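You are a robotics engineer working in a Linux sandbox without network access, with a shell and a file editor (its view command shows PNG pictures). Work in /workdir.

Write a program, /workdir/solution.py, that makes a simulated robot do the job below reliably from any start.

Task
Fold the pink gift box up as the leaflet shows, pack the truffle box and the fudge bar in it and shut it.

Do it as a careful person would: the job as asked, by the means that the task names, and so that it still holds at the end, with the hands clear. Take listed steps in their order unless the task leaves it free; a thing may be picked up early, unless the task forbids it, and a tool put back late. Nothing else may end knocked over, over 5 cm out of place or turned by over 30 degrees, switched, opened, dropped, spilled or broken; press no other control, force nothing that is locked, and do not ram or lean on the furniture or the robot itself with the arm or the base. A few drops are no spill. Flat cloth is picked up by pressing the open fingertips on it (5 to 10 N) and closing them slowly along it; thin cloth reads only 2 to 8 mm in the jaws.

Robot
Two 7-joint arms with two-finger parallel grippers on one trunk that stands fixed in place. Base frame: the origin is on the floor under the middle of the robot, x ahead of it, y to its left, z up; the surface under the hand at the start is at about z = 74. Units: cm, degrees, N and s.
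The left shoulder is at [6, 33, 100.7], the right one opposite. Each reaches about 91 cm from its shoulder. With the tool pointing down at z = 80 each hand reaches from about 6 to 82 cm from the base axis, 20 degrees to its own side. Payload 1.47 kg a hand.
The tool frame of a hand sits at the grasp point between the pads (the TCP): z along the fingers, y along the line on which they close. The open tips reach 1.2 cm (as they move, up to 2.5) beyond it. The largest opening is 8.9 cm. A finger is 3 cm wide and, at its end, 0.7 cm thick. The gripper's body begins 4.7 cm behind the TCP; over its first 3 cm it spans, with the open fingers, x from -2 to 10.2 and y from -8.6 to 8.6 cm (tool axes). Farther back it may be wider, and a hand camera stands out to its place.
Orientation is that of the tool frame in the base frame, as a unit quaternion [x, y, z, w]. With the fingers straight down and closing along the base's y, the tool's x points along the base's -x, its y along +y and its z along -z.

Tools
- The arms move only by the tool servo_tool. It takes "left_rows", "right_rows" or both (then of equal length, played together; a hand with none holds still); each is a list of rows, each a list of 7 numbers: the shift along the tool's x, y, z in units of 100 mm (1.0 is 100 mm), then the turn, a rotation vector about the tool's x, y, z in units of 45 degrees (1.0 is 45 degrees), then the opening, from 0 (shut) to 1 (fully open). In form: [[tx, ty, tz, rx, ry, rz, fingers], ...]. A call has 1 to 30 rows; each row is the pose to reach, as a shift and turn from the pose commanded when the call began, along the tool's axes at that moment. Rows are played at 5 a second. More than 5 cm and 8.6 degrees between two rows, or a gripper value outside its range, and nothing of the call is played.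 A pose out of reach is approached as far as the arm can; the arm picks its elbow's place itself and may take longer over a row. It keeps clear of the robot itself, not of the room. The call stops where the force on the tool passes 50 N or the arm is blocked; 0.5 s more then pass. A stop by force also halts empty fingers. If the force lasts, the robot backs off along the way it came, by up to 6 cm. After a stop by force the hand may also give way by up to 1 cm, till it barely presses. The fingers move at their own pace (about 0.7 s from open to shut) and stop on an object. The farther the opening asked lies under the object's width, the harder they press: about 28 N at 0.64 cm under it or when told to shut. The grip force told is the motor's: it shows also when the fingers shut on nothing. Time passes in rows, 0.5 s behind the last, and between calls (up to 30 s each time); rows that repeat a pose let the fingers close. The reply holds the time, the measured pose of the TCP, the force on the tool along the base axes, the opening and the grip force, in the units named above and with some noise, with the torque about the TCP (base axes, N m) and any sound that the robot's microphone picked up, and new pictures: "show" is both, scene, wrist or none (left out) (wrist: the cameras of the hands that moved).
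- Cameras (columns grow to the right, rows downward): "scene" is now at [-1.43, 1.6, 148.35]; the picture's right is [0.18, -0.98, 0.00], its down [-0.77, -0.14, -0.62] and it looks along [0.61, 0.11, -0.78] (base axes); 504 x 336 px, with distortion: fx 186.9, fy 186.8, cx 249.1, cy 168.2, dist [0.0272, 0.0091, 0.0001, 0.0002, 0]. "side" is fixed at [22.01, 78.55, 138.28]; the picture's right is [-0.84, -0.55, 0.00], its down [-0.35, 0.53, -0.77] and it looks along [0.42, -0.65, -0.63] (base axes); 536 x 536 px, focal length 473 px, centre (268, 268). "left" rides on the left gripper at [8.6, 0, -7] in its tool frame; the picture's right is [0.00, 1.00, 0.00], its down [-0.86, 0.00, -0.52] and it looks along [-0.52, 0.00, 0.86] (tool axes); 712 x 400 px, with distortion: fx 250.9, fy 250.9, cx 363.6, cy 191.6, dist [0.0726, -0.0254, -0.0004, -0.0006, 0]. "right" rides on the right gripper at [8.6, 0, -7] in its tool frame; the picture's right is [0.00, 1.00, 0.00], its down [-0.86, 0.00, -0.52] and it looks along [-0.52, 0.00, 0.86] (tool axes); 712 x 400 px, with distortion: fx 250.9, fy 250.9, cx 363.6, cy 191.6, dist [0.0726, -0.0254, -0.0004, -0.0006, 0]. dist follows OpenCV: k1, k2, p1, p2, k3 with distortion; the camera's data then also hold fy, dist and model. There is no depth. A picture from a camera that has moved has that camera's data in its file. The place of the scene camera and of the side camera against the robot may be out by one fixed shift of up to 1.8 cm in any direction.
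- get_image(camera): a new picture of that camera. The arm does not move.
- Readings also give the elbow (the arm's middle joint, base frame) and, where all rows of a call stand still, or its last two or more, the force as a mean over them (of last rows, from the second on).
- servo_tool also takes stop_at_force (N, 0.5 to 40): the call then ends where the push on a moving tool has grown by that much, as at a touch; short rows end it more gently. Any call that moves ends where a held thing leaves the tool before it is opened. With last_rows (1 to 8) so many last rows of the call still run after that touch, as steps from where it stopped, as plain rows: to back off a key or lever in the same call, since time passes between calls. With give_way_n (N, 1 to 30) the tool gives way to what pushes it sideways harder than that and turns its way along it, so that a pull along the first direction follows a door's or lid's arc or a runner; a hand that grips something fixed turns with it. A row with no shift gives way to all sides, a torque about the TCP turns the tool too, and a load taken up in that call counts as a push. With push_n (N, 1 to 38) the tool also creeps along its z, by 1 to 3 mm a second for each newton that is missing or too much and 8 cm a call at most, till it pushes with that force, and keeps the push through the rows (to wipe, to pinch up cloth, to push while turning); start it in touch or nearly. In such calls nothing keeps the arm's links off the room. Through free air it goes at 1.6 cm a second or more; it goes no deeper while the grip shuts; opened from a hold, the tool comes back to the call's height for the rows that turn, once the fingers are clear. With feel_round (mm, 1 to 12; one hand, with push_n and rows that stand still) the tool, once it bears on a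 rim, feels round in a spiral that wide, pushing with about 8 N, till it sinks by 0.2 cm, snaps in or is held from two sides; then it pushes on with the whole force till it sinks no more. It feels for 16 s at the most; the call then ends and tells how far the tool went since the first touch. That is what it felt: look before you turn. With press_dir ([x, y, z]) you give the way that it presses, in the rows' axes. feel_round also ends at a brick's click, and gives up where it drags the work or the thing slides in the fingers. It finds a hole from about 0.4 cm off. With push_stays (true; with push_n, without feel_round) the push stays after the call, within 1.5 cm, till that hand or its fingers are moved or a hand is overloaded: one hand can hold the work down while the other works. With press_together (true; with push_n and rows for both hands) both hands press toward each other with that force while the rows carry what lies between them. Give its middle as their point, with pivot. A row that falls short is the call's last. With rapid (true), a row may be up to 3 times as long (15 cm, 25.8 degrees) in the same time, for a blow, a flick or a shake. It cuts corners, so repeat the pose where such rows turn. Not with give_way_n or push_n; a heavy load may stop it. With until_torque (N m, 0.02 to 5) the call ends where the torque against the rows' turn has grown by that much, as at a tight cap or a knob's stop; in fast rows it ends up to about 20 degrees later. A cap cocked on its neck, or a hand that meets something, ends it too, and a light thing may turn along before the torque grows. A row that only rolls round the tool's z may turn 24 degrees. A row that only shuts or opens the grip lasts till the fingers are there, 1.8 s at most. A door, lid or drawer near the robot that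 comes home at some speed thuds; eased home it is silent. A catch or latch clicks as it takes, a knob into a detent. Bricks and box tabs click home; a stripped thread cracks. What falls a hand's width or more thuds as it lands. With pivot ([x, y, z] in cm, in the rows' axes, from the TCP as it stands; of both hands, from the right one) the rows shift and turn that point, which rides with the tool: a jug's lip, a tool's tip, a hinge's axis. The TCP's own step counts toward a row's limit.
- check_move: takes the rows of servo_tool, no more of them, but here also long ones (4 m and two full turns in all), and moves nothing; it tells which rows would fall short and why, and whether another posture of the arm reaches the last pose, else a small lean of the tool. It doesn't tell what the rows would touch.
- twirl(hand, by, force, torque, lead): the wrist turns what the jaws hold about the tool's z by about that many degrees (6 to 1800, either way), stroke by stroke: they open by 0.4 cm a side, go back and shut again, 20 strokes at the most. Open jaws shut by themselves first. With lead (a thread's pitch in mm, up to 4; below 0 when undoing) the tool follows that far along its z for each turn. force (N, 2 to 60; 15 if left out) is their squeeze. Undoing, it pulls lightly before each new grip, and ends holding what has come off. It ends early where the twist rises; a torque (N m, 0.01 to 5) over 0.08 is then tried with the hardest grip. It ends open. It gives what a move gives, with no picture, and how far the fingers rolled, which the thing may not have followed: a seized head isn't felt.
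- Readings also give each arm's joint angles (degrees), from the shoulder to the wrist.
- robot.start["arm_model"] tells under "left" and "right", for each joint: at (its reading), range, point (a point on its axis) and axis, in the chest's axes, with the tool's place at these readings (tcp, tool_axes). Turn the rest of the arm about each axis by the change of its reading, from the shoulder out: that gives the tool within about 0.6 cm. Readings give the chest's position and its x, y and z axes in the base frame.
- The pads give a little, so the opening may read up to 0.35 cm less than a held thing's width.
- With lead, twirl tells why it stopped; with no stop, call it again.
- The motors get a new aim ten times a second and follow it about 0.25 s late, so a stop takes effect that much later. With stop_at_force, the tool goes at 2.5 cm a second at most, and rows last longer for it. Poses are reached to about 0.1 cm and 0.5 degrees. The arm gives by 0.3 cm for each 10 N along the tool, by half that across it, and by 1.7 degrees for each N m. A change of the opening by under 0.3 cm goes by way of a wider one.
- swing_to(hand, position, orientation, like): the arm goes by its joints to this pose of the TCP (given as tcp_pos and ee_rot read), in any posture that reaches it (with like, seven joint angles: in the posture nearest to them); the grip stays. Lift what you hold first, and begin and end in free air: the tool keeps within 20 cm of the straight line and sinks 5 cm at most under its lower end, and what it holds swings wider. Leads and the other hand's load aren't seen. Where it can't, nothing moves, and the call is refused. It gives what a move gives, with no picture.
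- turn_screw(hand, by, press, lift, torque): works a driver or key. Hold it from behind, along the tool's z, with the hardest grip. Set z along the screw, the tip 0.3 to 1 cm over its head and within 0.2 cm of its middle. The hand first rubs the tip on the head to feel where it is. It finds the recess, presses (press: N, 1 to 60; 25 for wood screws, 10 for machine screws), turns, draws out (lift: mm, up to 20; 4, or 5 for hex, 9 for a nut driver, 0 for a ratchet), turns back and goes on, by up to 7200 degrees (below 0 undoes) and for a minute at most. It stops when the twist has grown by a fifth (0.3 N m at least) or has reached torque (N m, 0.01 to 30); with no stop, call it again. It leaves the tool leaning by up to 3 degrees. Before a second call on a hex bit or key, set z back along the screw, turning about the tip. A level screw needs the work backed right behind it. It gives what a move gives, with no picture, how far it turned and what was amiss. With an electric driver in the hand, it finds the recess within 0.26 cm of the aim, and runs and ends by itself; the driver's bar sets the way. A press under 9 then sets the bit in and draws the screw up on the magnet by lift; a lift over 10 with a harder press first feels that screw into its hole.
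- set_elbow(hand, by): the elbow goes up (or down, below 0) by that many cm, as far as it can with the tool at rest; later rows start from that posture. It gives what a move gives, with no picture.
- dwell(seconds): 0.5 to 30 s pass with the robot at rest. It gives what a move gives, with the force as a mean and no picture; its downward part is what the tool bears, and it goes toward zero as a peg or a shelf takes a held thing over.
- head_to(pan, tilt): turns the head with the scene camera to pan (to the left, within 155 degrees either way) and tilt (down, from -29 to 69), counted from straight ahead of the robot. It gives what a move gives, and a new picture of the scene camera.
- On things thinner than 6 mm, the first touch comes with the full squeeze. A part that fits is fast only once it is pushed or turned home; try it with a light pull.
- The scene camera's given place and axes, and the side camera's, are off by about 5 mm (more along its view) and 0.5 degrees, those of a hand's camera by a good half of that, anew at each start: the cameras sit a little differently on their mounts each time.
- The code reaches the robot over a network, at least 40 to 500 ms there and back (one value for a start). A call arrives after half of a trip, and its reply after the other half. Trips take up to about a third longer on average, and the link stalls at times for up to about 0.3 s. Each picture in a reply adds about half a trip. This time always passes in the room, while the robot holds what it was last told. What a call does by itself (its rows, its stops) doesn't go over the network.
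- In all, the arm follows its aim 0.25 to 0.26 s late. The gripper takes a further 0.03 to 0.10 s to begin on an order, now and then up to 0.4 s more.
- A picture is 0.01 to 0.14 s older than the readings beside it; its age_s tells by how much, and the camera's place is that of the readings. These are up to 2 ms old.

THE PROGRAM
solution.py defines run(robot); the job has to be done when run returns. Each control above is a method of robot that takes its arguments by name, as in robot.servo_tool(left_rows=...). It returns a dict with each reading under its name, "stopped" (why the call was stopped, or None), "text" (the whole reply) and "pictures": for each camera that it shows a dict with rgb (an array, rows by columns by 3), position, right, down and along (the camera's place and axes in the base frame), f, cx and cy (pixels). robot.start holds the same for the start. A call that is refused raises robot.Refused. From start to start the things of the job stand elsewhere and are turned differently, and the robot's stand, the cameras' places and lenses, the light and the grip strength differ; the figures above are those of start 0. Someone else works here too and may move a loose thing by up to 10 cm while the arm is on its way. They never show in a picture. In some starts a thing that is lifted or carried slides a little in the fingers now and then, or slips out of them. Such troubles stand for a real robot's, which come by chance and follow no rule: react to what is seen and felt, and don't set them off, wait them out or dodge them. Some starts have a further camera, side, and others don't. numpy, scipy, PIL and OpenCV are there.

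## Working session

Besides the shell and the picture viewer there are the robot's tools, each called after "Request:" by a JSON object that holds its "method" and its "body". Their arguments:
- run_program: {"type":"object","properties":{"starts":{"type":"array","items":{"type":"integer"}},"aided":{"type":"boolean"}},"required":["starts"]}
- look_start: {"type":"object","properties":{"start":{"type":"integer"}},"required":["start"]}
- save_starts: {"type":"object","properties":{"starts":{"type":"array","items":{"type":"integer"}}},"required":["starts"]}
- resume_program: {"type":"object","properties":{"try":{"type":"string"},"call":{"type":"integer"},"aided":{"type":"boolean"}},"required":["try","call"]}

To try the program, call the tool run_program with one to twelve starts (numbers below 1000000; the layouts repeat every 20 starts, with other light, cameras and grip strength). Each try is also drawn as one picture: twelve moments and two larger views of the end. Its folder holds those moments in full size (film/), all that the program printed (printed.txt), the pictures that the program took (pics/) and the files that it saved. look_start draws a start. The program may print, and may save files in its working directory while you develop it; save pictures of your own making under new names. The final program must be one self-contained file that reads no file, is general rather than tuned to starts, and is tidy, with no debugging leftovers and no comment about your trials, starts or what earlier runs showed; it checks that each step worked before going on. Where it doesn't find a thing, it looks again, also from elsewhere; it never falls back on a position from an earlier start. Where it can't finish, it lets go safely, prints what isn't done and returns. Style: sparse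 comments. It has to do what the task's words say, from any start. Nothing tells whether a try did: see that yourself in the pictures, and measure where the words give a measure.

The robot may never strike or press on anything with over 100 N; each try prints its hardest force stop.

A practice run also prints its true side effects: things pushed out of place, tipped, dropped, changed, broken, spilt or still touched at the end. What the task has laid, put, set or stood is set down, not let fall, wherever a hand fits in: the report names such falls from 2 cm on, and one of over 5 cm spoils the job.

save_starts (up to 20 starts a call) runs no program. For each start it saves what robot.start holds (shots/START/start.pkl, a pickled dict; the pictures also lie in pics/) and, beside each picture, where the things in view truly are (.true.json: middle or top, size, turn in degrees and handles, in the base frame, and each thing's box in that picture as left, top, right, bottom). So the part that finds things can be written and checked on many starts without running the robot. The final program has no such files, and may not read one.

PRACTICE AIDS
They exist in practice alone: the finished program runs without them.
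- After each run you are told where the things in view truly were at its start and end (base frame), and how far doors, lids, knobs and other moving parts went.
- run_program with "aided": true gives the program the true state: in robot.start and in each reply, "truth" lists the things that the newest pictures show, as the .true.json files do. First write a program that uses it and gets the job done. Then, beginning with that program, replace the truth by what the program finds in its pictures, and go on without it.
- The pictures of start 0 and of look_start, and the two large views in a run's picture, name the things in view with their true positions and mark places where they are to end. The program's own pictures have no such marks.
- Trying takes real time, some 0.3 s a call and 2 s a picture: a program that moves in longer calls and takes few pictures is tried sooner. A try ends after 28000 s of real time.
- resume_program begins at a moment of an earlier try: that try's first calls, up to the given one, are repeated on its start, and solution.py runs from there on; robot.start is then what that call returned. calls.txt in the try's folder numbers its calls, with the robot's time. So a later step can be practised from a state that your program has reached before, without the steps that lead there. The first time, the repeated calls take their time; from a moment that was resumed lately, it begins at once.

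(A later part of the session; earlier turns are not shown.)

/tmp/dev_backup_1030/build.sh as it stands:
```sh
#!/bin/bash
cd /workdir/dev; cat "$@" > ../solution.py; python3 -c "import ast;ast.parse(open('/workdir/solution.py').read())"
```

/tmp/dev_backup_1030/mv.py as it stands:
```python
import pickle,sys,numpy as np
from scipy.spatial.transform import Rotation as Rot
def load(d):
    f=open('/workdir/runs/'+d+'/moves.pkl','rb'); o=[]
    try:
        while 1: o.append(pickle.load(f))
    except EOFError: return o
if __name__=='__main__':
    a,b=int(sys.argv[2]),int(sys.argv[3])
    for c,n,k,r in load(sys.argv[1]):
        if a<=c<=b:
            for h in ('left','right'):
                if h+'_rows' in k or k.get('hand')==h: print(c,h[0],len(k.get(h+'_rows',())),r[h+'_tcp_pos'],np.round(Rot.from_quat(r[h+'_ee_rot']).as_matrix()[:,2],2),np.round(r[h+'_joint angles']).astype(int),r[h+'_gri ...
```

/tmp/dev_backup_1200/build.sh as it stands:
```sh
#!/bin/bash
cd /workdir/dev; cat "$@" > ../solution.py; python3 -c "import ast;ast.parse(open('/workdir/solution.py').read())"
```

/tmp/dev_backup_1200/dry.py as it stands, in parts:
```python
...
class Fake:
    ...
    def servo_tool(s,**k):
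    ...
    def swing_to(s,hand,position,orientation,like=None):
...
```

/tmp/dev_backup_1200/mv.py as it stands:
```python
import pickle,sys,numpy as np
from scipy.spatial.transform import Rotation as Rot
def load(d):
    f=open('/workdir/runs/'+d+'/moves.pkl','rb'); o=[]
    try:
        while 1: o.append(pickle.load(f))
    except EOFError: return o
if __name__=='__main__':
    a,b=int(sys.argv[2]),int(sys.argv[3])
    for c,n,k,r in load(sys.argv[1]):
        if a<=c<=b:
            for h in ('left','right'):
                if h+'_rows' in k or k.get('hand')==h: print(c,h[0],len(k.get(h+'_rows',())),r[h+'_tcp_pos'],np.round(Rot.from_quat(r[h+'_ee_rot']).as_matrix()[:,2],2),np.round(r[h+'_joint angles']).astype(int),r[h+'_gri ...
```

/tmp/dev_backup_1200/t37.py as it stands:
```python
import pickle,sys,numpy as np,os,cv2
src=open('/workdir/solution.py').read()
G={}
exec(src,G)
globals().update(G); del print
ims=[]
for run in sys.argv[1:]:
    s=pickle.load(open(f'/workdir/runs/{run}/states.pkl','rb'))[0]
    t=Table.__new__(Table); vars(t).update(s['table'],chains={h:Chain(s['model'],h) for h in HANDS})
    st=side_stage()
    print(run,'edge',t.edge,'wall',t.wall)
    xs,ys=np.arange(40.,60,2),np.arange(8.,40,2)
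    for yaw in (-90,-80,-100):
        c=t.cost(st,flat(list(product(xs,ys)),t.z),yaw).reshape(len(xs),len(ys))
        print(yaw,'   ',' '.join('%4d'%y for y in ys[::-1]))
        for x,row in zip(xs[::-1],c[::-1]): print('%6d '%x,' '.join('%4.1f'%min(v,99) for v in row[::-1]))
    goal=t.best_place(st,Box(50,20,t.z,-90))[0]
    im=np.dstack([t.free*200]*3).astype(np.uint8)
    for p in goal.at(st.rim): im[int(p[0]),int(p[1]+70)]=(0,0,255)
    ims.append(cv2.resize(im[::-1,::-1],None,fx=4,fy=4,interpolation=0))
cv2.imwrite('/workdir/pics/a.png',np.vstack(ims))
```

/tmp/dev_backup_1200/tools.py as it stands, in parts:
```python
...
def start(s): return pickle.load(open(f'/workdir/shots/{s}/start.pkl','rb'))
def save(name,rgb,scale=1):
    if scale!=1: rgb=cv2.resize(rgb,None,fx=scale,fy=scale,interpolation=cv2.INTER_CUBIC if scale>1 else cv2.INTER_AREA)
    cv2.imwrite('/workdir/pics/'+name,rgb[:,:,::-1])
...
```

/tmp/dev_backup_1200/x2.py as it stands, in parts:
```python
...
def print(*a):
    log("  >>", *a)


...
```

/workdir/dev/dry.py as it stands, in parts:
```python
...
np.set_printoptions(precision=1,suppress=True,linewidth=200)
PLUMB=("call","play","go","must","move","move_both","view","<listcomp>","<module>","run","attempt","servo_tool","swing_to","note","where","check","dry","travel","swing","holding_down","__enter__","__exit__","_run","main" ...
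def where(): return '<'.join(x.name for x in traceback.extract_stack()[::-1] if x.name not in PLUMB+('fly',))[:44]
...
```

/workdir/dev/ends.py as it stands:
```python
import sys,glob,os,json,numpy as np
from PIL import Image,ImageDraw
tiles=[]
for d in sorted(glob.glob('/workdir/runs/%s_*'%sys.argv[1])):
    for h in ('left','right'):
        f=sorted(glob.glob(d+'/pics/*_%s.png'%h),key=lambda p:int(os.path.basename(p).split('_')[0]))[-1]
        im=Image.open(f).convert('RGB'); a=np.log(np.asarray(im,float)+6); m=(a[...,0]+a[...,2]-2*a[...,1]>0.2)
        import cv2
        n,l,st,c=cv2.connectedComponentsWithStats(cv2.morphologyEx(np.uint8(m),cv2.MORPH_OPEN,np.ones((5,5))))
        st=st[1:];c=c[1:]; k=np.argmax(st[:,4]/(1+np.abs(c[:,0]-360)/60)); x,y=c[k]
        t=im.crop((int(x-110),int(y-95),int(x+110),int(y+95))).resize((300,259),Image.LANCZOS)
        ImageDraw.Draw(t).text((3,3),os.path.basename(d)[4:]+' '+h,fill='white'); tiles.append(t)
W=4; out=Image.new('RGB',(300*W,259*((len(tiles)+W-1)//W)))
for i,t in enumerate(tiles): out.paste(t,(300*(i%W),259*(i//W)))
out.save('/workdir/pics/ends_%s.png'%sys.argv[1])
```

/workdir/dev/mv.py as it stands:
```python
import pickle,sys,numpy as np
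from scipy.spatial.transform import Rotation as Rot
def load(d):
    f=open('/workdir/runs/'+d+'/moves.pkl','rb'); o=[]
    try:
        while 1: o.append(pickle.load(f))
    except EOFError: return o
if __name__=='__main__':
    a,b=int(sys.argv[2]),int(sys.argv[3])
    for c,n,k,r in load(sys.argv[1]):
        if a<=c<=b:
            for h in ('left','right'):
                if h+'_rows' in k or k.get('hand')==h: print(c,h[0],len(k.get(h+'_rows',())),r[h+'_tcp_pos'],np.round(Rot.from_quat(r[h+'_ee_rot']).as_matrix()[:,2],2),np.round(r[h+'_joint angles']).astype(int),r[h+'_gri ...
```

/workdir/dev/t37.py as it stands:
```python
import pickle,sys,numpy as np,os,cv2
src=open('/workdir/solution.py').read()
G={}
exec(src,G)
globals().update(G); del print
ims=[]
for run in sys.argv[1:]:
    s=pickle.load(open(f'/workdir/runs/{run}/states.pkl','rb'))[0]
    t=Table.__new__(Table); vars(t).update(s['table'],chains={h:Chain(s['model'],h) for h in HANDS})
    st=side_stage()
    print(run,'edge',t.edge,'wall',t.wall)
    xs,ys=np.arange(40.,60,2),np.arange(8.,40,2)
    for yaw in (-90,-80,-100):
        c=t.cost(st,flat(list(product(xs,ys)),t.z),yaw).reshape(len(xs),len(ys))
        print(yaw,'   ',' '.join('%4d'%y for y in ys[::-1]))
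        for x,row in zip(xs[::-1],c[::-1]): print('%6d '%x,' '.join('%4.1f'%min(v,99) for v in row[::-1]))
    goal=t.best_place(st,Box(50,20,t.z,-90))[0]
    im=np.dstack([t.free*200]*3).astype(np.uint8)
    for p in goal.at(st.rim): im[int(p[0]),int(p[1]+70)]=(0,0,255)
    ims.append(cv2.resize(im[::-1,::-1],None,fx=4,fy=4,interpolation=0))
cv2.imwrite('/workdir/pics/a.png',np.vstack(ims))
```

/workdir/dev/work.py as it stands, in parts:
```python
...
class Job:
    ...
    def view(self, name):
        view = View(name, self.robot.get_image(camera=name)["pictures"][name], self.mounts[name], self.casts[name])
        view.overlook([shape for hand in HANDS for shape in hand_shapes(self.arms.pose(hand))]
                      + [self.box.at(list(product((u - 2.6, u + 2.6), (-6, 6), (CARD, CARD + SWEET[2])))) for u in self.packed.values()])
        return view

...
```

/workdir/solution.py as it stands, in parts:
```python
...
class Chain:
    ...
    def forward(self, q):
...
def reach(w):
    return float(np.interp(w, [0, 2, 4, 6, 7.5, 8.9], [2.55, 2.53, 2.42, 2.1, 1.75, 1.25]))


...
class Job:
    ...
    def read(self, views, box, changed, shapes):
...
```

View /workdir/runs/071_start128/film.png

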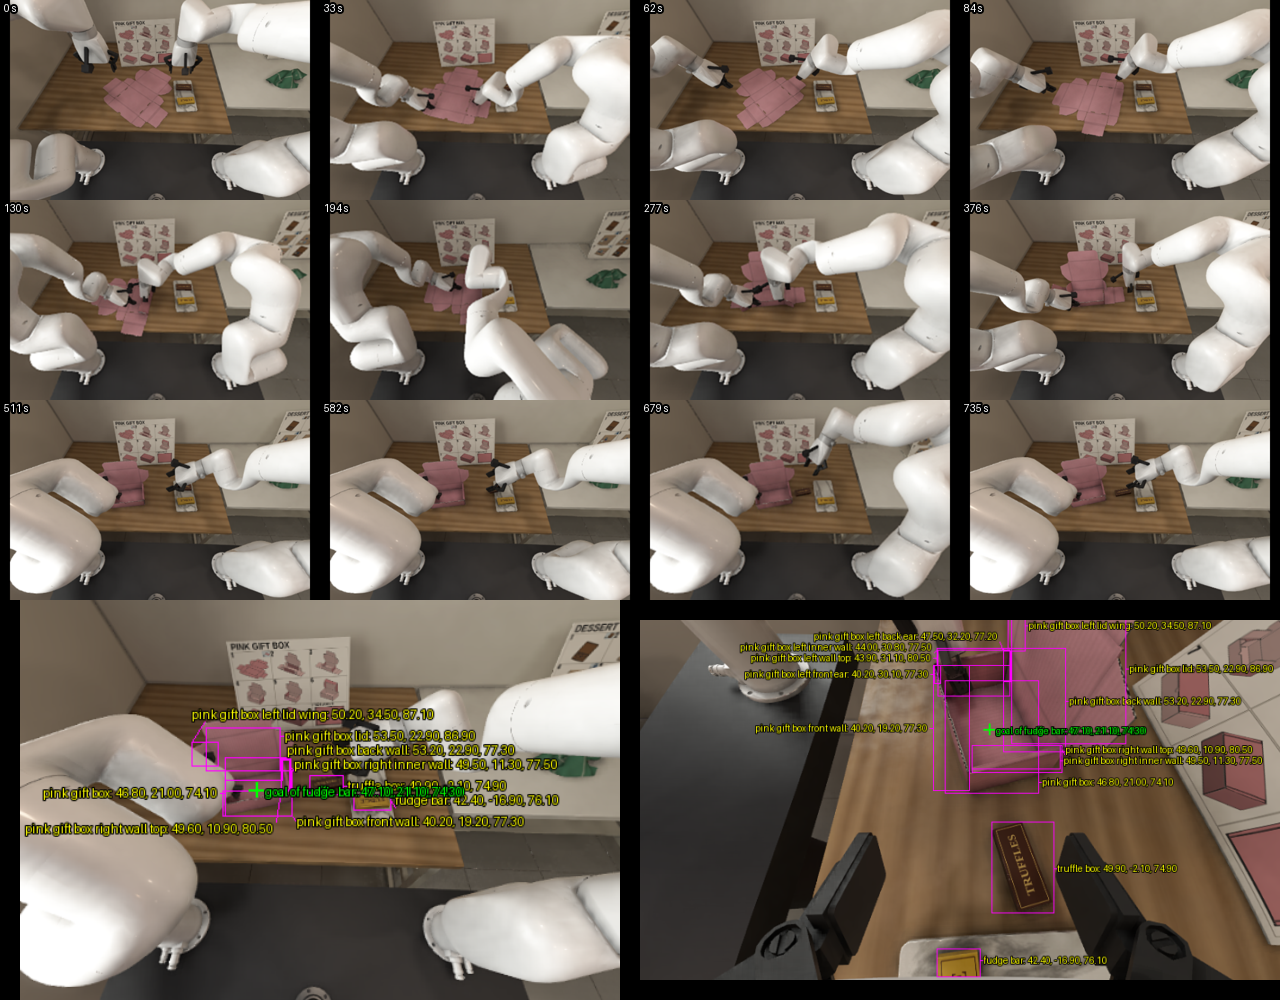

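```bash
cd /workdir; python3 dev/ends.py 071; awk '$1>=228' runs/071_start128/calls.txt | tr '\n' ';' | sed 's/servo_tool/sv/g; s/get_image/im/g; s/ s / /g'; ls runs/071_start128/pics | grep png | tail -60 | tr '\n' ' '
```

```text
228 416.6 sv;229 421.1 sv;230 421.2 im;231 421.4 im;232 426.0 sv;233 428.0 sv;234 428.9 sv;235 430.2 sv;236 431.2 sv;237 433.0 sv;238 435.0 sv;239 436.9 sv;240 438.1 sv;241 440.2 sv;242 442.5 sv;243 443.9 sv;244 446.1 sv;245 448.8 swing_to;246 449.9 sv;247 451.9 sv;248 454.1 sv;249 455.8 sv;250 455.9 im;251 456.1 im;252 459.5 sv;253 461.3 sv;254 463.7 swing_to;255 464.7 sv;256 466.2 sv;257 470.7 sv;258 475.1 sv;259 475.2 im;260 475.4 im;261 479.7 sv;262 481.9 sv;263 483.3 sv;264 485.4 sv;265 487.5 sv;266 488.8 sv;267 490.4 sv;268 492.2 sv;269 493.4 sv;270 494.4 set_elbow;271 495.2 sv;272 497.5 sv;273 498.3 sv;274 499.2 set_elbow;275 500.1 sv;276 500.9 sv;277 501.8 set_elbow;278 502.6 sv;279 503.6 sv;280 504.6 set_elbow;281 505.4 sv;282 506.2 sv;283 507.1 set_elbow;284 508.0 sv;285 510.4 sv;286 510.6 im;287 510.8 im;288 510.9 im;289 517.7 im;290 517.9 im;291 520.5 sv;292 520.7 im;293 523.4 sv;294 529.2 swing_to;295 530.4 sv;296 531.5 sv;297 531.6 im;298 533.0 sv;299 533.1 im;300 534.3 sv;301 537.4 sv;302 539.2 sv;303 545.8 sv;304 546.6 sv;305 553.3 sv;306 556.5 sv;307 560.8 sv;308 562.2 sv;309 563.0 sv;310 564.0 set_elbow;311 564.8 sv;312 565.6 sv;313 566.5 set_elbow;314 567.4 sv;315 568.4 sv;316 569.3 set_elbow;317 570.1 sv;318 571.0 sv;319 571.9 set_elbow;320 572.7 sv;321 574.7 sv;322 580.7 swing_to;323 581.7 sv;324 581.8 im;325 582.0 im;326 582.2 im;327 582.7 im;328 582.9 im;329 585.4 sv;330 585.5 im;331 588.1 sv;332 593.9 swing_to;333 595.3 sv;334 596.4 sv;335 596.5 im;336 597.8 sv;337 598.0 im;338 599.1 sv;339 602.3 sv;340 604.3 sv;341 609.7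 sv;342 610.6 sv;343 617.2 sv;344 619.1 sv;345 623.0 sv;346 624.4 sv;347 625.2 sv;348 626.1 set_elbow;349 627.0 sv;350 627.8 sv;351 628.7 set_elbow;352 629.5 sv;353 630.6 sv;354 631.5 set_elbow;355 632.3 sv;356 633.1 sv;357 634.0 set_elbow;358 634.9 sv;359 636.7 sv;360 642.5 swing_to;361 643.5 sv;362 643.6 im;363 643.8 im;364 644.0 im;365 644.4 im;366 644.6 im;367 647.3 sv;368 647.5 im;369 650.3 sv;370 652.6 sv;371 652.8 im;372 654.1 sv;373 654.2 im;374 655.4 sv;375 658.8 sv;376 660.8 sv;377 667.5 sv;378 668.3 sv;379 674.3 sv;380 678.7 sv;381 680.1 sv;382 681.0 sv;383 681.9 set_elbow;384 682.7 sv;385 683.5 sv;386 684.5 set_elbow;387 685.3 sv;388 686.3 sv;389 687.2 set_elbow;390 688.1 sv;391 688.9 sv;392 689.8 set_elbow;393 690.6 sv;394 693.1 sv;395 693.2 im;396 693.5 im;397 693.6 im;398 694.2 im;399 694.4 im;400 697.0 sv;401 698.8 swing_to;402 699.8 sv;403 699.9 im;404 705.0 sv;405 705.2 im;406 705.4 im;407 708.6 sv;408 710.4 sv;409 714.0 sv;410 715.7 sv;411 716.8 sv;412 718.5 sv;413 719.3 sv;414 720.2 set_elbow;415 721.0 sv;416 721.9 sv;417 722.8 set_elbow;418 723.6 sv;419 724.6 sv;420 725.6 set_elbow;421 726.4 sv;422 727.2 sv;423 728.1 set_elbow;424 729.0 sv;425 730.0 sv;426 732.2 sv;427 733.8 swing_to;428 734.9 sv;176_left.png 177_right.png 185_right.png 193_right.png 198_left.png 199_right.png 207_left.png 213_left.png 217_left.png 218_right.png 222_left.png 223_right.png 224_scene.png 230_left.png 236_left.png 237_right.png 241_left.png 242_right.png 243_scene.png 251_right.png 257_left.png 258_right.png 266_left.png 267_right.png 287_left.png 288_right.png 297_left.png 298_right.png 325_left.png 326_right.png 327_scene.png 328_left.png 329_right.png 331_right.png 336_right.png 338_right.png 365_left.png 366_right.png 367_scene.png 368_left.png 369_right.png 371_right.png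 376_right.png 378_right.png 404_left.png 405_right.png 406_scene.png 407_left.png 408_right.png 410_right.png 413_right.png 415_right.png 438_left.png 439_right.png 440_scene.png 441_left.png 442_right.png 446_right.png 448_left.png 449_right.png 
```

View /workdir/pics/ends_071.png

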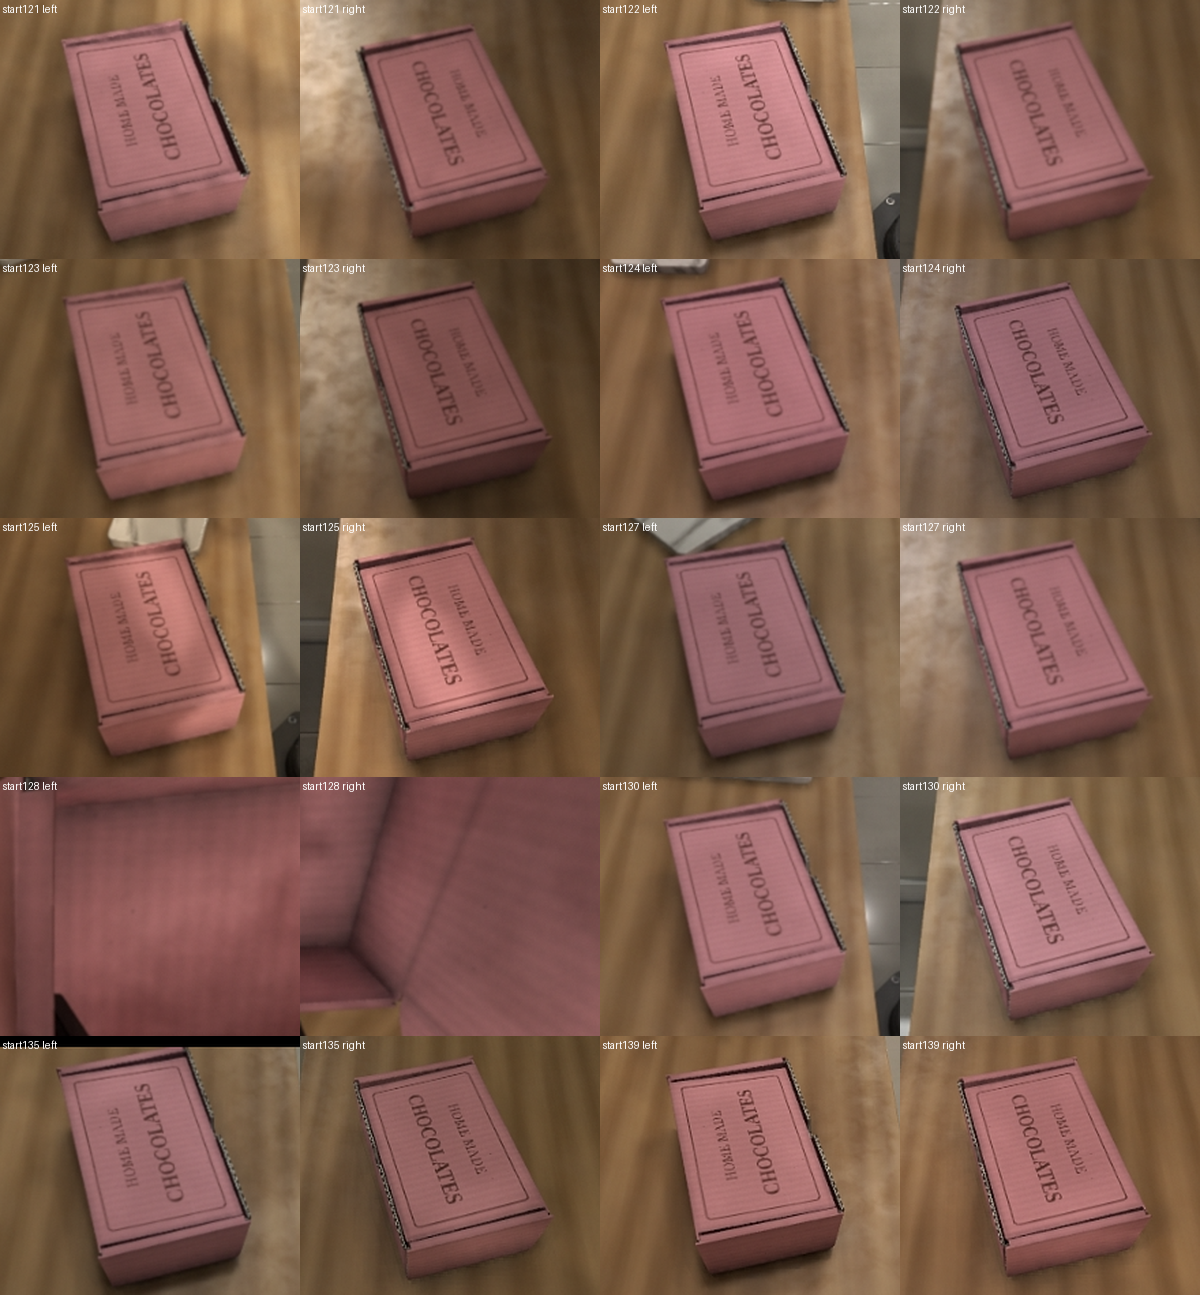

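```bash
cd /workdir/dev; cat > x8.py <<'EOF'


def show(tag, r):
    print(tag, np.round(r["left_tcp_pos"], 2), np.round(r["left_joint angles"], 1), r["left_gripper_width"], r["left_wrist_force"], "elbow", r["left_elbow"], "|", r.get("stopped"), "|",
          " ".join(l for l in r.get("text", "").splitlines() if not re.match(r"(left|right)_|t:|chest|head", l))[:420])


def run(robot):
    print(robot.start["arm_model"]["left"]["range"] if "arm_model" in robot.start else None)
    show("start", robot.start)
    r = robot.servo_tool(left_rows=[[0, 0, 0, 0, 0, 0, 1.4 / 8.9]] * 3); show("open", r)
    r = robot.servo_tool(left_rows=[[0, 0, 0, 0, 0, 0, 3.5 / 8.9]] * 3); show("open2", r)
    for rows in ([[0, 0, -0.1, 0, 0, 0, 0.4]], [[0, 0, -0.45, 0, 0, 0, 0.4]], [[0, 0, -0.9, 0, 0, 0, 0.4]]):
        print(robot.check_move(left_rows=rows)["text"][:500])
    r = robot.servo_tool(left_rows=[[0, 0, -0.1, 0, 0, 0, 3.5 / 8.9]] * 2); show("back1", r)
    r = robot.servo_tool(left_rows=[[0, 0, -0.4, 0, 0, 0, 3.5 / 8.9]] * 2); show("back4", r)
    R = Rot.from_quat(r["left_ee_rot"]).as_matrix()
    try:
        r = robot.swing_to(hand="left", position=(np.array(r["left_tcp_pos"]) - 6 * R[:, 2]).tolist(), orientation=r["left_ee_rot"], like=r["left_joint angles"]); show("swing", r)
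    except robot.Refused as e:
        print("refused", e)
EOF
./build.sh base.py x8.py
```

```text
(no output)
```

Request:
{"method": "resume_program", "body": {"try": "071_start128", "call": 268}}

```text
start 128: the program ran to its end; ended at 499 s after 8 calls; force stops 2, the hardest at 50 N; side effects: gift front is still touched; gift right inner is still touched; gift left inner is still touched; picture: runs/072_start128/film.png
truly, at the start (base frame, cm): pink gift box middle [43.6, 17.1, 74.1], turned -126.0 degrees; truffle box middle [53.4, -16.3, 76.1], turned 90.0 degrees; pink gift box inside top [43.9, 16.9, 74.3], turned -126.0 degrees; fudge bar middle [42.4, -16.9, 76.1], turned 96.0 degrees; marble slab middle [47.9, -16.6, 74.6], turned 93.0 degrees; pink gift box right lid wing middle [52.2, -4.2, 74.1], turned to 0.0 degrees (shut 90.0, open 0.0); pink gift box right back ear middle [43.4, 0.5, 74.1], turned to 0.0 degrees (shut 90.0, open 0.0); pink gift box right inner wall middle [31.2, 0.3, 74.1], turned to 0.0 degrees (shut 90.0, open 0.0); pink gift box right wall top middle [33.2, 3.1, 74.1], turned to 0.0 degrees (shut 90.0, open 0.0); pink gift box right outer wall middle [35.3, 5.9, 74.1], turned to 0.0 degrees (shut 90.0, open 0.0); pink gift box front wall middle [35.7, 22.9, 74.1], turned to 0.0 degrees (shut 90.0, open 0.0); pink gift box lid middle [59.3, 5.6, 74.1], turned to 0.0 degrees (shut 90.0, open 0.0); pink gift box left front ear middle [43.8, 33.7, 74.1], turned to -0.0 degrees (shut 90.0, open 0.0); pink gift box back wall middle [51.5, 11.3, 74.1], turned to -0.0 degrees (shut 90.0, open 0.0); pink gift box left outer wall middle [51.9, 28.4, 74.1], turned to 0.0 degrees (shut 90.0, open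 0.0); pink gift box tuck flap middle [66.7, 0.1, 74.1], turned to -0.0 degrees (shut 90.0, open 0.0)
truly, at the end (base frame, cm): pink gift box middle [44.5, 19.8, 74.1], turned -82.0 degrees; truffle box middle [53.4, -16.3, 76.1], turned 90.0 degrees; pink gift box inside top [44.9, 19.8, 74.3], turned -82.0 degrees; fudge bar middle [42.4, -16.9, 76.1], turned 96.0 degrees; pink gift box left outer wall middle [42.9, 30.5, 77.3], turned to 89.5 degrees (shut 90.0, open 0.0); pink gift box left wall top middle [42.9, 30.2, 80.6], turned to 64.9 degrees (shut 90.0, open 0.0); pink gift box left inner wall middle [43.0, 29.4, 77.7], turned to 106.4 degrees (shut 90.0, open 0.0); pink gift box left front ear middle [38.9, 29.6, 77.5], turned to 89.5 degrees (shut 90.0, open 0.0); pink gift box left back ear middle [46.9, 30.8, 77.5], turned to 89.5 degrees (shut 90.0, open 0.0); pink gift box front wall middle [37.5, 18.7, 77.2], turned to 83.0 degrees (shut 90.0, open 0.0); pink gift box right front ear middle [42.0, 8.6, 77.5], turned to 85.8 degrees (shut 90.0, open 0.0); pink gift box right inner wall middle [46.2, 8.0, 81.1], turned to 52.6 degrees (shut 90.0, open 0.0); pink gift box right outer wall middle [46.3, 7.1, 76.6], turned to 51.0 degrees (shut 90.0, open 0.0); pink gift box right wall top middle [46.6, 5.2, 79.4], turned to 49.7 degrees (shut 90.0, open 0.0); pink gift box right back ear middle [50.0, 10.2, 77.5], turned to 94.8 degrees (shut 90.0, open 0.0); pink gift box left lid wing middle [50.8, 32.9, 87.0], turned to 1.2 degrees (shut 90.0, open 0.0)
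truly, parts that move: pink gift box right lid wing turns from 90 (shut) to 0 (open) degrees: 0 at the start, 0 to 0.4 on the way, 0.3 at the end; pink gift box right back ear turns from 90 (shut) to 0 (open) degrees: 0 at the start, -2.5 to 158.2 on the way, 94.8 at the end; pink gift box right inner wall turns from 90 (shut) to 0 (open) degrees: 0 at the start, 0 to 100.5 on the way, 52.6 at the end; pink gift box right wall top turns from 90 (shut) to 0 (open) degrees: 0 at the start, 0 to 98.7 on the way, 49.7 at the end; pink gift box right outer wall turns from 90 (shut) to 0 (open) degrees: 0 at the start, 0 to 90.5 on the way, 51 at the end; pink gift box front wall turns from 90 (shut) to 0 (open) degrees: 0 at the start, 0 to 158.8 on the way, 83 at the end; pink gift box lid turns from 90 (shut) to 0 (open) degrees: 0 at the start, -0.3 to 8.2 on the way, 1 at the end; pink gift box left front ear turns from 90 (shut) to 0 (open) degrees: -0 at the start, -69.9 to 165.3 on the way, 89.5 at the end
[[-175.0, 175.0], [-116.0, 118.0], [-175.0, 175.0], [-3.0, 181.0], [-175.0, 175.0], [-95.0, 178.0], [-175.0, 175.0]]
start [42.25 30.03 78.71] [-71.  -38.3  95.3 157.3  94.   24.4 -50.2] 1.38 [0.0, -1.0, 0.3] elbow [4.69, 13.92, 123.44] | None | left joints allow a turn about the tool's z of: [120.0, -220.0] stops so far: 2, the hardest at 50 N
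open [42.24 30.05 78.71] [-71.  -38.2  95.3 157.3  94.1  24.4 -50.3] 1.43 [-0.8, -2.2, 0.3] elbow [4.69, 13.92, 123.44] | None | left joints allow a turn about the tool's z of: [120.0, -220.0] stops so far: 2, the hardest at 50 N
open2 [42.24 30.04 78.73] [-70.9 -38.2  95.1 157.3  94.1  24.4 -50.2] 3.46 [0.1, -1.0, 0.4] elbow [4.69, 13.92, 123.44] | None | left joints allow a turn about the tool's z of: [120.0, -220.0] stops so far: 2, the hardest at 50 N
every row is in reach
left hand would fall short: row 1 (row 1: the arm would meet the robot's body; short by 2.8 cm and 0.0 degrees; another posture of the arm reaches the last pose)
left hand would fall short: row 1 (row 1: the arm would meet the robot's body; short by 7.3 cm and 0.0 degrees; another posture of the arm reaches the last pose)
back1 [41.55 30.57 78.69] [-69.9 -37.9  93.7 158.4  91.5  24.8 -49. ] 3.52 [1.5, -1.8, 0.7] elbow [4.38, 14.09, 123.87] | None | left joints allow a turn about the tool's z of: [120.0, -220.0] stops so far: 2, the hardest at 50 N
back4 [41.44 30.6  78.88] [-69.  -37.8  92.7 158.8  90.6  25.  -48.3] 3.52 [-0.8, -2.9, -0.4] elbow [4.15, 14.34, 123.66] | None | left hand out of reach, approached as far as the arm can: row 1 (row 1: the arm would meet the robot's body; short by 3.7 cm and 0.0 degrees) left joints allow a turn about the tool's z of: [120.0, -220.0] stops so far: 2, the hardest at 50 N
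refused it found no way there; nothing moved
```

```bash
cd /workdir/dev; ./mk; python3 t37.py 069_start48 | head -13; cat > t38.py <<'EOF'
import pickle,sys,numpy as np,os,re
from mv import load
for run in sorted(os.listdir('/workdir/runs')):
    if run[:3] not in sys.argv[1:]: continue
    try: st=pickle.load(open(f'/workdir/runs/{run}/states.pkl','rb'))
    except Exception as e: continue
    G={}; exec(open('/workdir/solution.py').read(),G) if 'Chain' not in globals() else None; Chain=G.get('Chain') or Chain
    log=open(f'/workdir/runs/{run}/log.txt').read()
    cl=[int(x) for x in re.findall(r'\[(\d+)\] heard: click',log)]
    M={c:(k,r) for c,n,k,r in load(run)}
    o=[]
    for c in cl:
        k,r=M[c]; h='left' if 'left_rows' in k else 'right'; ch=Chain(st[0]['model'],h)
        p,R,J,pts=ch.forward(np.radians(r[h+'_joint angles']))
        o.append('%s %s %s el %s'%(h[0],np.round(p[:2]).astype(int),np.round(r[h+'_joint angles']).astype(int),np.round(pts[3]).astype(int)))
    print(run[4:],int(run.split('start')[1])%20,' | '.join(x for x in o if x[0]=='l')[:80], re.findall(r"\[(\d+)\] (\w+) hand out of reach[^\n]*?(body|posture|other arm)",log))
EOF
python3 t38.py 064 066 068 069
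```

```text
069_start48 edge 23.0 wall 78.0
-90       38   36   34   32   30   28   26   24   22   20   18   16   14   12   10    8
    58  99.0 99.0 99.0 84.4 63.4 47.4 36.3 31.0 27.1 23.9 24.2 34.2 46.2 62.8 56.4 44.1
    56  99.0 99.0 92.0 66.9 47.1 32.2 22.4 18.5 15.6 13.8 15.8 25.4 39.3 57.4 53.9 43.9
    54  99.0 99.0 76.4 52.8 34.3 20.6 12.3  9.3  7.2  5.9  8.6 19.4 37.1 56.6 60.9 48.3
    52  99.0 94.9 67.9 45.7 28.4 15.8  8.6  6.1  4.4  3.0  4.8 17.1 33.2 50.3 68.3 53.3
    50  99.0 86.8 61.3 40.4 24.1 12.5  5.8  3.7  2.3  1.4  3.1 11.1 29.2 49.8 61.7 51.7
    48  99.0 80.7 56.2 36.2 20.7 10.0  3.6  2.0  1.1  0.5  3.4 10.9 28.3 49.8 58.1 52.0
    46  99.0 76.3 52.5 33.2 18.4  8.1  2.2  0.9  0.5  0.4  3.7 11.6 29.1 50.1 64.2 52.2
    44  99.0 73.2 49.9 31.0 16.7  6.8  1.4  0.6  0.5  0.5  2.7 10.7 27.1 45.7 66.3 58.4
    42  99.0 70.7 47.8 29.5 15.9  6.7  1.9  1.5  1.5  1.4  4.2 16.3 29.4 38.9 57.0 55.5
    40  98.3 69.4 47.4 29.8 16.8  8.1  3.5  3.1  3.1  3.0  5.2  9.9 20.4 34.5 53.3 54.4
-80       38   36   34   32   30   28   26   24   22   20   18   16   14   12   10    8
start21 1 l [47 24] [-80 -37 107 147  87  21 -45] el [  8  14 123] []
start25 5 l [46 36] [-91 -35  99 152  94  28 -73] el [ 11  16 124] []
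start28 8  []
start30 10 l [45 29] [-80 -38 101 151  94  26 -60] el [  8  14 123] []
start27 7 l [44 28] [-75 -43  98 153  94  30 -54] el [  6  12 122] []
start34 14 l [41 35] [-43   2  57 158  96  -8 -81] el [ 12  32 130] []
start35 15 l [48 23] [-85 -33 111 145  82  18 -43] el [  9  15 124] []
start36 16 l [48 24] [-82 -34 108 146  85  19 -44] el [  9  15 124] []
start20 0 l [45 27] [-76 -41 100 152  94  27 -54] el [  6  13 122] []
start23 3  []
start24 4 l [47 24] [-81 -35 108 147  87  20 -47] el [  8  15 124] []
start31 11 l [45 29] [-78 -40  99 152  93  28 -58] el [  7  13 123] []
start32 12 l [47 24] [-82 -37 109 146  88  21 -46] el [  8  14 123] [('354', 'left', 'other arm')]
start37 17 l [42 34] [-51   3  64 163  59 -10 -45] el [ 12  33 130] []
start38 18 l [47 27] [-82 -36 105 149  91  22 -53] el [  9  14 124] []
start39 19 l [47 24] [-83 -32 108 147  86  19 -49] el [  9  15 125] []
start23 3 l [47 24] [-82 -35 107 146  85  21 -47] el [  8  14 124] []
start32 12 l [48 25] [-87 -32 112 145  84  17 -47] el [ 10  16 124] []
start41 1 l [49 25] [-91 -29 115 145  82  14 -48] el [ 11  17 125] []
start42 2 l [45 29] [-77 -42  99 153  94  28 -56] el [  6  12 122] []
start43 3 l [46 24] [-77 -39 105 148  88  23 -43] el [  7  13 123] []
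start45 5 l [45 35] [-88 -37  99 152  95  29 -70] el [ 11  15 124] []
start48 8 l [45 31] [-81 -39  99 152  95  28 -62] el [  8  13 123] []
start49 9 l [40 43] [-53   2  50 157  90  -2 -91] el [ 12  34 130] []
start53 13 l [40 37] [ -33    3   41  153  114   -7 -105] el [ 12  33 130] [('210', 'right', 'other arm'), ('239', 'left', 'posture')]
start66 6 l [47 25] [-82 -36 107 147  87  21 -47] el [  9  14 124] []
```

```bash
cd /workdir/dev; cat > x8.py <<'EOF'


def show(tag, r):
    print(tag, np.round(r["left_tcp_pos"], 1), np.round(r["left_joint angles"]), r["left_gripper_width"], "elbow", r["left_elbow"], "|", r.get("stopped"), "|",
          " ".join(l for l in r.get("text", "").splitlines() if not re.match(r"(left|right)_|t:|chest|head|left joints|right joints|stops so", l))[:300])


def run(robot):
    r = robot.servo_tool(left_rows=[[0, 0, 0, 0, 0, 0, 3.5 / 8.9]] * 3); show("open", r)
    R = Rot.from_quat(r["left_ee_rot"]).as_matrix()
    print(np.round(R[:, 2], 2))
    def rows(d, turn=0, n=4):
        v = R.T @ np.array([0, 1.0, 0]) * turn / 45
        return [[*map(float, R.T @ np.array(d, float) / 10 * k / n), *map(float, v * k / n), 3.5 / 8.9] for k in range(1, n + 1)]
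    for d, t in (((0, 0, 8), 0), ((1.5, 0, 8), 0), ((3, 0, 8), 0), ((0, 0, 8), 15), ((0, 0, 8), -15), ((0, 8, 0), 0), ((0, 3, 8), 0)):
        print(d, t, robot.check_move(left_rows=rows(d, t))["text"][:200])
    for by in (2, 8, -2):
        show("elbow %d" % by, robot.set_elbow(hand="left", by=by))
    r = robot.servo_tool(left_rows=rows((0, 0, 8))); show("up", r)
    show("elbow 8", robot.set_elbow(hand="left", by=8))
    r = robot.servo_tool(left_rows=rows((0, 12, 4))); show("out", r)
EOF
./build.sh base.py x8.py
```

```text
(no output)
```

Request:
{"method": "resume_program", "body": {"try": "071_start128", "call": 268}}

```text
start 128: the program ran to its end; ended at 504 s after 14 calls; force stops 1, the hardest at 57 N; side effects: gift front is still touched; gift right front ear is still touched; gift left inner is still touched; picture: runs/073_start128/film.png
truly, at the start (base frame, cm): pink gift box middle [43.6, 17.1, 74.1], turned -126.0 degrees; truffle box middle [53.4, -16.3, 76.1], turned 90.0 degrees; pink gift box inside top [43.9, 16.9, 74.3], turned -126.0 degrees; fudge bar middle [42.4, -16.9, 76.1], turned 96.0 degrees; marble slab middle [47.9, -16.6, 74.6], turned 93.0 degrees; pink gift box right lid wing middle [52.2, -4.2, 74.1], turned to 0.0 degrees (shut 90.0, open 0.0); pink gift box right back ear middle [43.4, 0.5, 74.1], turned to 0.0 degrees (shut 90.0, open 0.0); pink gift box right inner wall middle [31.2, 0.3, 74.1], turned to 0.0 degrees (shut 90.0, open 0.0); pink gift box right wall top middle [33.2, 3.1, 74.1], turned to 0.0 degrees (shut 90.0, open 0.0); pink gift box right outer wall middle [35.3, 5.9, 74.1], turned to 0.0 degrees (shut 90.0, open 0.0); pink gift box front wall middle [35.7, 22.9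, 74.1], turned to 0.0 degrees (shut 90.0, open 0.0); pink gift box lid middle [59.3, 5.6, 74.1], turned to 0.0 degrees (shut 90.0, open 0.0); pink gift box left front ear middle [43.8, 33.7, 74.1], turned to -0.0 degrees (shut 90.0, open 0.0); pink gift box back wall middle [51.5, 11.3, 74.1], turned to -0.0 degrees (shut 90.0, open 0.0); pink gift box left outer wall middle [51.9, 28.4, 74.1], turned to 0.0 degrees (shut 90.0, open 0.0); pink gift box tuck flap middle [66.7, 0.1, 74.1], turned to -0.0 degrees (shut 90.0, open 0.0)
truly, at the end (base frame, cm): pink gift box middle [44.6, 26.5, 75.6], turned -82.0 degrees; truffle box middle [53.4, -16.3, 76.1], turned 90.0 degrees; pink gift box inside top [45.0, 26.5, 75.8], turned -82.0 degrees; fudge bar middle [42.4, -16.9, 76.1], turned 96.0 degrees; pink gift box left wall top middle [43.3, 36.3, 83.0], turned to 63.0 degrees (shut 90.0, open 0.0); pink gift box left outer wall middle [43.2, 36.9, 79.7], turned to 89.8 degrees (shut 90.0, open 0.0); pink gift box left inner wall middle [43.3, 36.0, 80.0], turned to 111.4 degrees (shut 90.0, open 0.0); pink gift box right front ear middle [42.1, 14.5, 78.0], turned to 75.3 degrees (shut 90.0, open 0.0); pink gift box left back ear middle [47.3, 37.1, 79.9], turned to 89.6 degrees (shut 90.0, open 0.0); pink gift box right inner wall middle [46.6, 12.2, 80.7], turned to 52.0 degrees (shut 90.0, open 0.0); pink gift box front wall middle [37.7, 25.2, 78.7], turned to 83.0 degrees (shut 90.0, open 0.0); pink gift box right outer wall middle [46.5, 13.0, 76.2], turned to 33.5 degrees (shut 90.0, open 0.0); pink gift box right wall top middle [46.9, 10.2, 78.0], turned to 49.8 degrees (shut 90.0, open 0.0); pink gift box left lid wing middle [51.3, 38.4, 89.5], turned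 to 1.2 degrees (shut 90.0, open 0.0); pink gift box right back ear middle [50.1, 16.6, 78.0], turned to 93.9 degrees (shut 90.0, open 0.0); pink gift box back wall middle [51.7, 27.2, 78.7], turned to 83.1 degrees (shut 90.0, open 0.0)
truly, parts that move: pink gift box right lid wing turns from 90 (shut) to 0 (open) degrees: 0 at the start, 0 to 0 on the way, 0 at the end; pink gift box right back ear turns from 90 (shut) to 0 (open) degrees: 0 at the start, 0 to 94.8 on the way, 93.9 at the end; pink gift box right inner wall turns from 90 (shut) to 0 (open) degrees: 0 at the start, 0 to 52.6 on the way, 52 at the end; pink gift box right wall top turns from 90 (shut) to 0 (open) degrees: 0 at the start, 0 to 49.8 on the way, 49.8 at the end; pink gift box right outer wall turns from 90 (shut) to 0 (open) degrees: 0 at the start, 0 to 51 on the way, 33.5 at the end; pink gift box front wall turns from 90 (shut) to 0 (open) degrees: 0 at the start, 0 to 83.9 on the way, 83 at the end; pink gift box lid turns from 90 (shut) to 0 (open) degrees: 0 at the start, 0 to 0 on the way, 0 at the end; pink gift box left front ear turns from 90 (shut) to 0 (open) degrees: -0 at the start, -0 to 89.7 on the way, 89.7 at the end
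open [42.2 30.1 78.8] [-71. -38.  95. 157.  94.  24. -50.] 3.46 elbow [4.69, 13.92, 123.44] | None | 
[ 0.37  0.04 -0.93]
(0, 0, 8) 0 left hand would fall short: row 2, 3, 4 (row 2: the arm would meet the robot's body; short by 1.8 cm and 0.0 degrees; another posture of the arm reaches the last pose)
(1.5, 0, 8) 0 every row is in reach
(3, 0, 8) 0 every row is in reach
(0, 0, 8) 15 every row is in reach
(0, 0, 8) -15 every row is in reach
(0, 8, 0) 0 every row is in reach
(0, 3, 8) 0 left hand would fall short: row 2, 3, 4 (row 2: the arm would meet the robot's body; short by 2.0 cm and 0.0 degrees; another posture of the arm reaches the last pose)
elbow 2 [42.2 30.1 78.7] [-72. -32.  96. 157.  89.  19. -48.] 3.46 elbow [6.2, 16.11, 125.4] | None | 
elbow 8 [42.2 30.1 78.7] [-80. -12. 103. 159.  72.   0. -39.] 3.46 elbow [9.85, 24.83, 129.07] | None | left hand out of reach, approached as far as the arm can: row 1
elbow -2 [42.3 30.1 78.7] [-74. -24.  98. 157.  86.  12. -48.] 3.46 elbow [7.6, 19.24, 127.1] | None | 
up [42.  30.4 79.4] [-69. -24.  92. 159.  82.  12. -45.] 3.52 elbow [6.64, 19.79, 127.3] | None | left hand out of reach, approached as far as the arm can: row 1 (row 1: the arm would meet the robot's body; short by 0.4 cm and 0.0 degrees)
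elbow 8 [42.  30.5 79.4] [-69. -24.  92. 159.  82.  12. -45.] 3.49 elbow [6.64, 19.79, 127.3] | None | left hand out of reach, approached as far as the arm can: row 1
out [42.  37.7 82. ] [-78. -51.  81. 158.  87.  45. -60.] 3.56 elbow [6.27, 10.27, 119.71] | stopped in row 4 (right hand): the force on the tool passed its limit at 57 N (the readings are from after the stop); the commanded pose is now the measured one | stopped in row 4 (right hand): the force on the tool passed its limit at 57 N (the readings are from after the stop); the commanded pose is now the measured one
```

```bash
cd /workdir; awk '$1>=325' runs/071_start121/calls.txt | tr '\n' ';' | sed 's/servo_tool/sv/g; s/get_image/im/g; s/ s / /g'; echo; ls runs/071_start121/pics | grep png | sort -n | tail -32 | tr '\n' ' '; python3 - <<'EOF'
import glob,os
from PIL import Image,ImageDraw
F=sorted([f for f in glob.glob('/workdir/runs/071_start121/pics/*.png') if 'scene' not in f],key=lambda p:int(os.path.basename(p).split('_')[0]))[-20:]
out=Image.new('RGB',(320*4,240*5))
for i,f in enumerate(F):
    t=Image.open(f).convert('RGB').crop((170,0,570,300)).resize((320,240)); ImageDraw.Draw(t).text((3,3),os.path.basename(f),fill='white'); out.paste(t,(320*(i%4),240*(i//4)))
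out.save('/workdir/pics/a.png')
EOF
```

```text
325 574.9 sv;326 577.4 swing_to;327 578.4 sv;328 579.9 sv;329 580.0 im;330 581.3 sv;331 581.4 im;332 582.4 sv;333 585.5 sv;334 587.3 sv;335 593.8 sv;336 593.9 im;337 598.1 sv;338 600.3 sv;339 602.7 sv;340 602.8 im;341 603.0 im;342 605.7 sv;343 609.9 swing_to;344 610.8 sv;345 613.2 sv;346 613.3 im;347 613.4 im;348 617.0 sv;349 618.7 sv;350 622.3 sv;351 623.9 sv;352 626.7 sv;353 626.8 im;354 627.0 im;355 630.0 swing_to;356 631.0 sv;357 633.2 swing_to;358 634.2 sv;359 636.1 sv;360 638.1 sv;361 638.2 im;362 638.3 im;363 641.5 sv;364 647.3 sv;365 651.1 sv;366 656.7 sv;367 658.6 sv;368 662.1 swing_to;369 663.0 sv;370 665.2 sv;371 668.6 swing_to;372 669.6 sv;373 669.6 im;374 669.8 im;375 670.8 im;376 670.9 im;377 671.0 im;378 675.6 sv;379 675.7 im;380 675.8 im;381 679.4 sv;382 684.5 sv;383 691.1 sv;384 695.2 sv;385 697.4 sv;386 699.1 sv;387 702.1 swing_to;388 703.1 sv;389 705.0 sv;390 708.3 swing_to;391 709.3 sv;392 709.4 im;393 709.5 im;394 717.6 sv;395 717.6 im;396 717.8 im;397 721.3 sv;398 726.1 sv;399 731.3 sv;400 734.5 sv;401 735.4 sv;402 738.2 sv;403 741.0 sv;404 743.9 sv;405 746.4 sv;406 749.4 swing_to;407 750.4 sv;408 753.4 sv;409 753.5 im;410 753.6 im;411 757.1 im;412 757.2 im;413 757.4 im;414 766.4 sv;415 766.5 im;416 766.6 im;417 770.2 sv;418 775.0 sv;419 781.6 sv;420 786.0 sv;421 788.2 sv;422 790.1 sv;423 793.1 swing_to;424 794.1 sv;425 795.9 sv;426 799.2 swing_to;427 800.1 sv;428 800.2 im;429 800.3 im;430 810.1 sv;431 810.1 im;432 810.3 im;433 813.8 sv;434 818.6 sv;435 824.4 sv;436 827.5 sv;437 830.7 sv;438 833.8 sv;439 836.7 sv;440 838.5 sv;441 841.4 swing_to;442 842.4 sv;443 845.4 sv;444 845.5 im;445 845.7 im;
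383_right.png 384_right.png 390_left.png 391_right.png 397_left.png 398_right.png 405_left.png 406_right.png 418_left.png 419_right.png 420_left.png 421_right.png 422_scene.png 424_left.png 425_right.png 438_left.png 439_right.png 441_left.png 442_right.png 456_left.png 457_right.png 458_left.png 459_right.png 460_scene.png 462_left.png 463_right.png 476_left.png 477_right.png 479_left.png 480_right.png 493_left.png 494_right.png 
```

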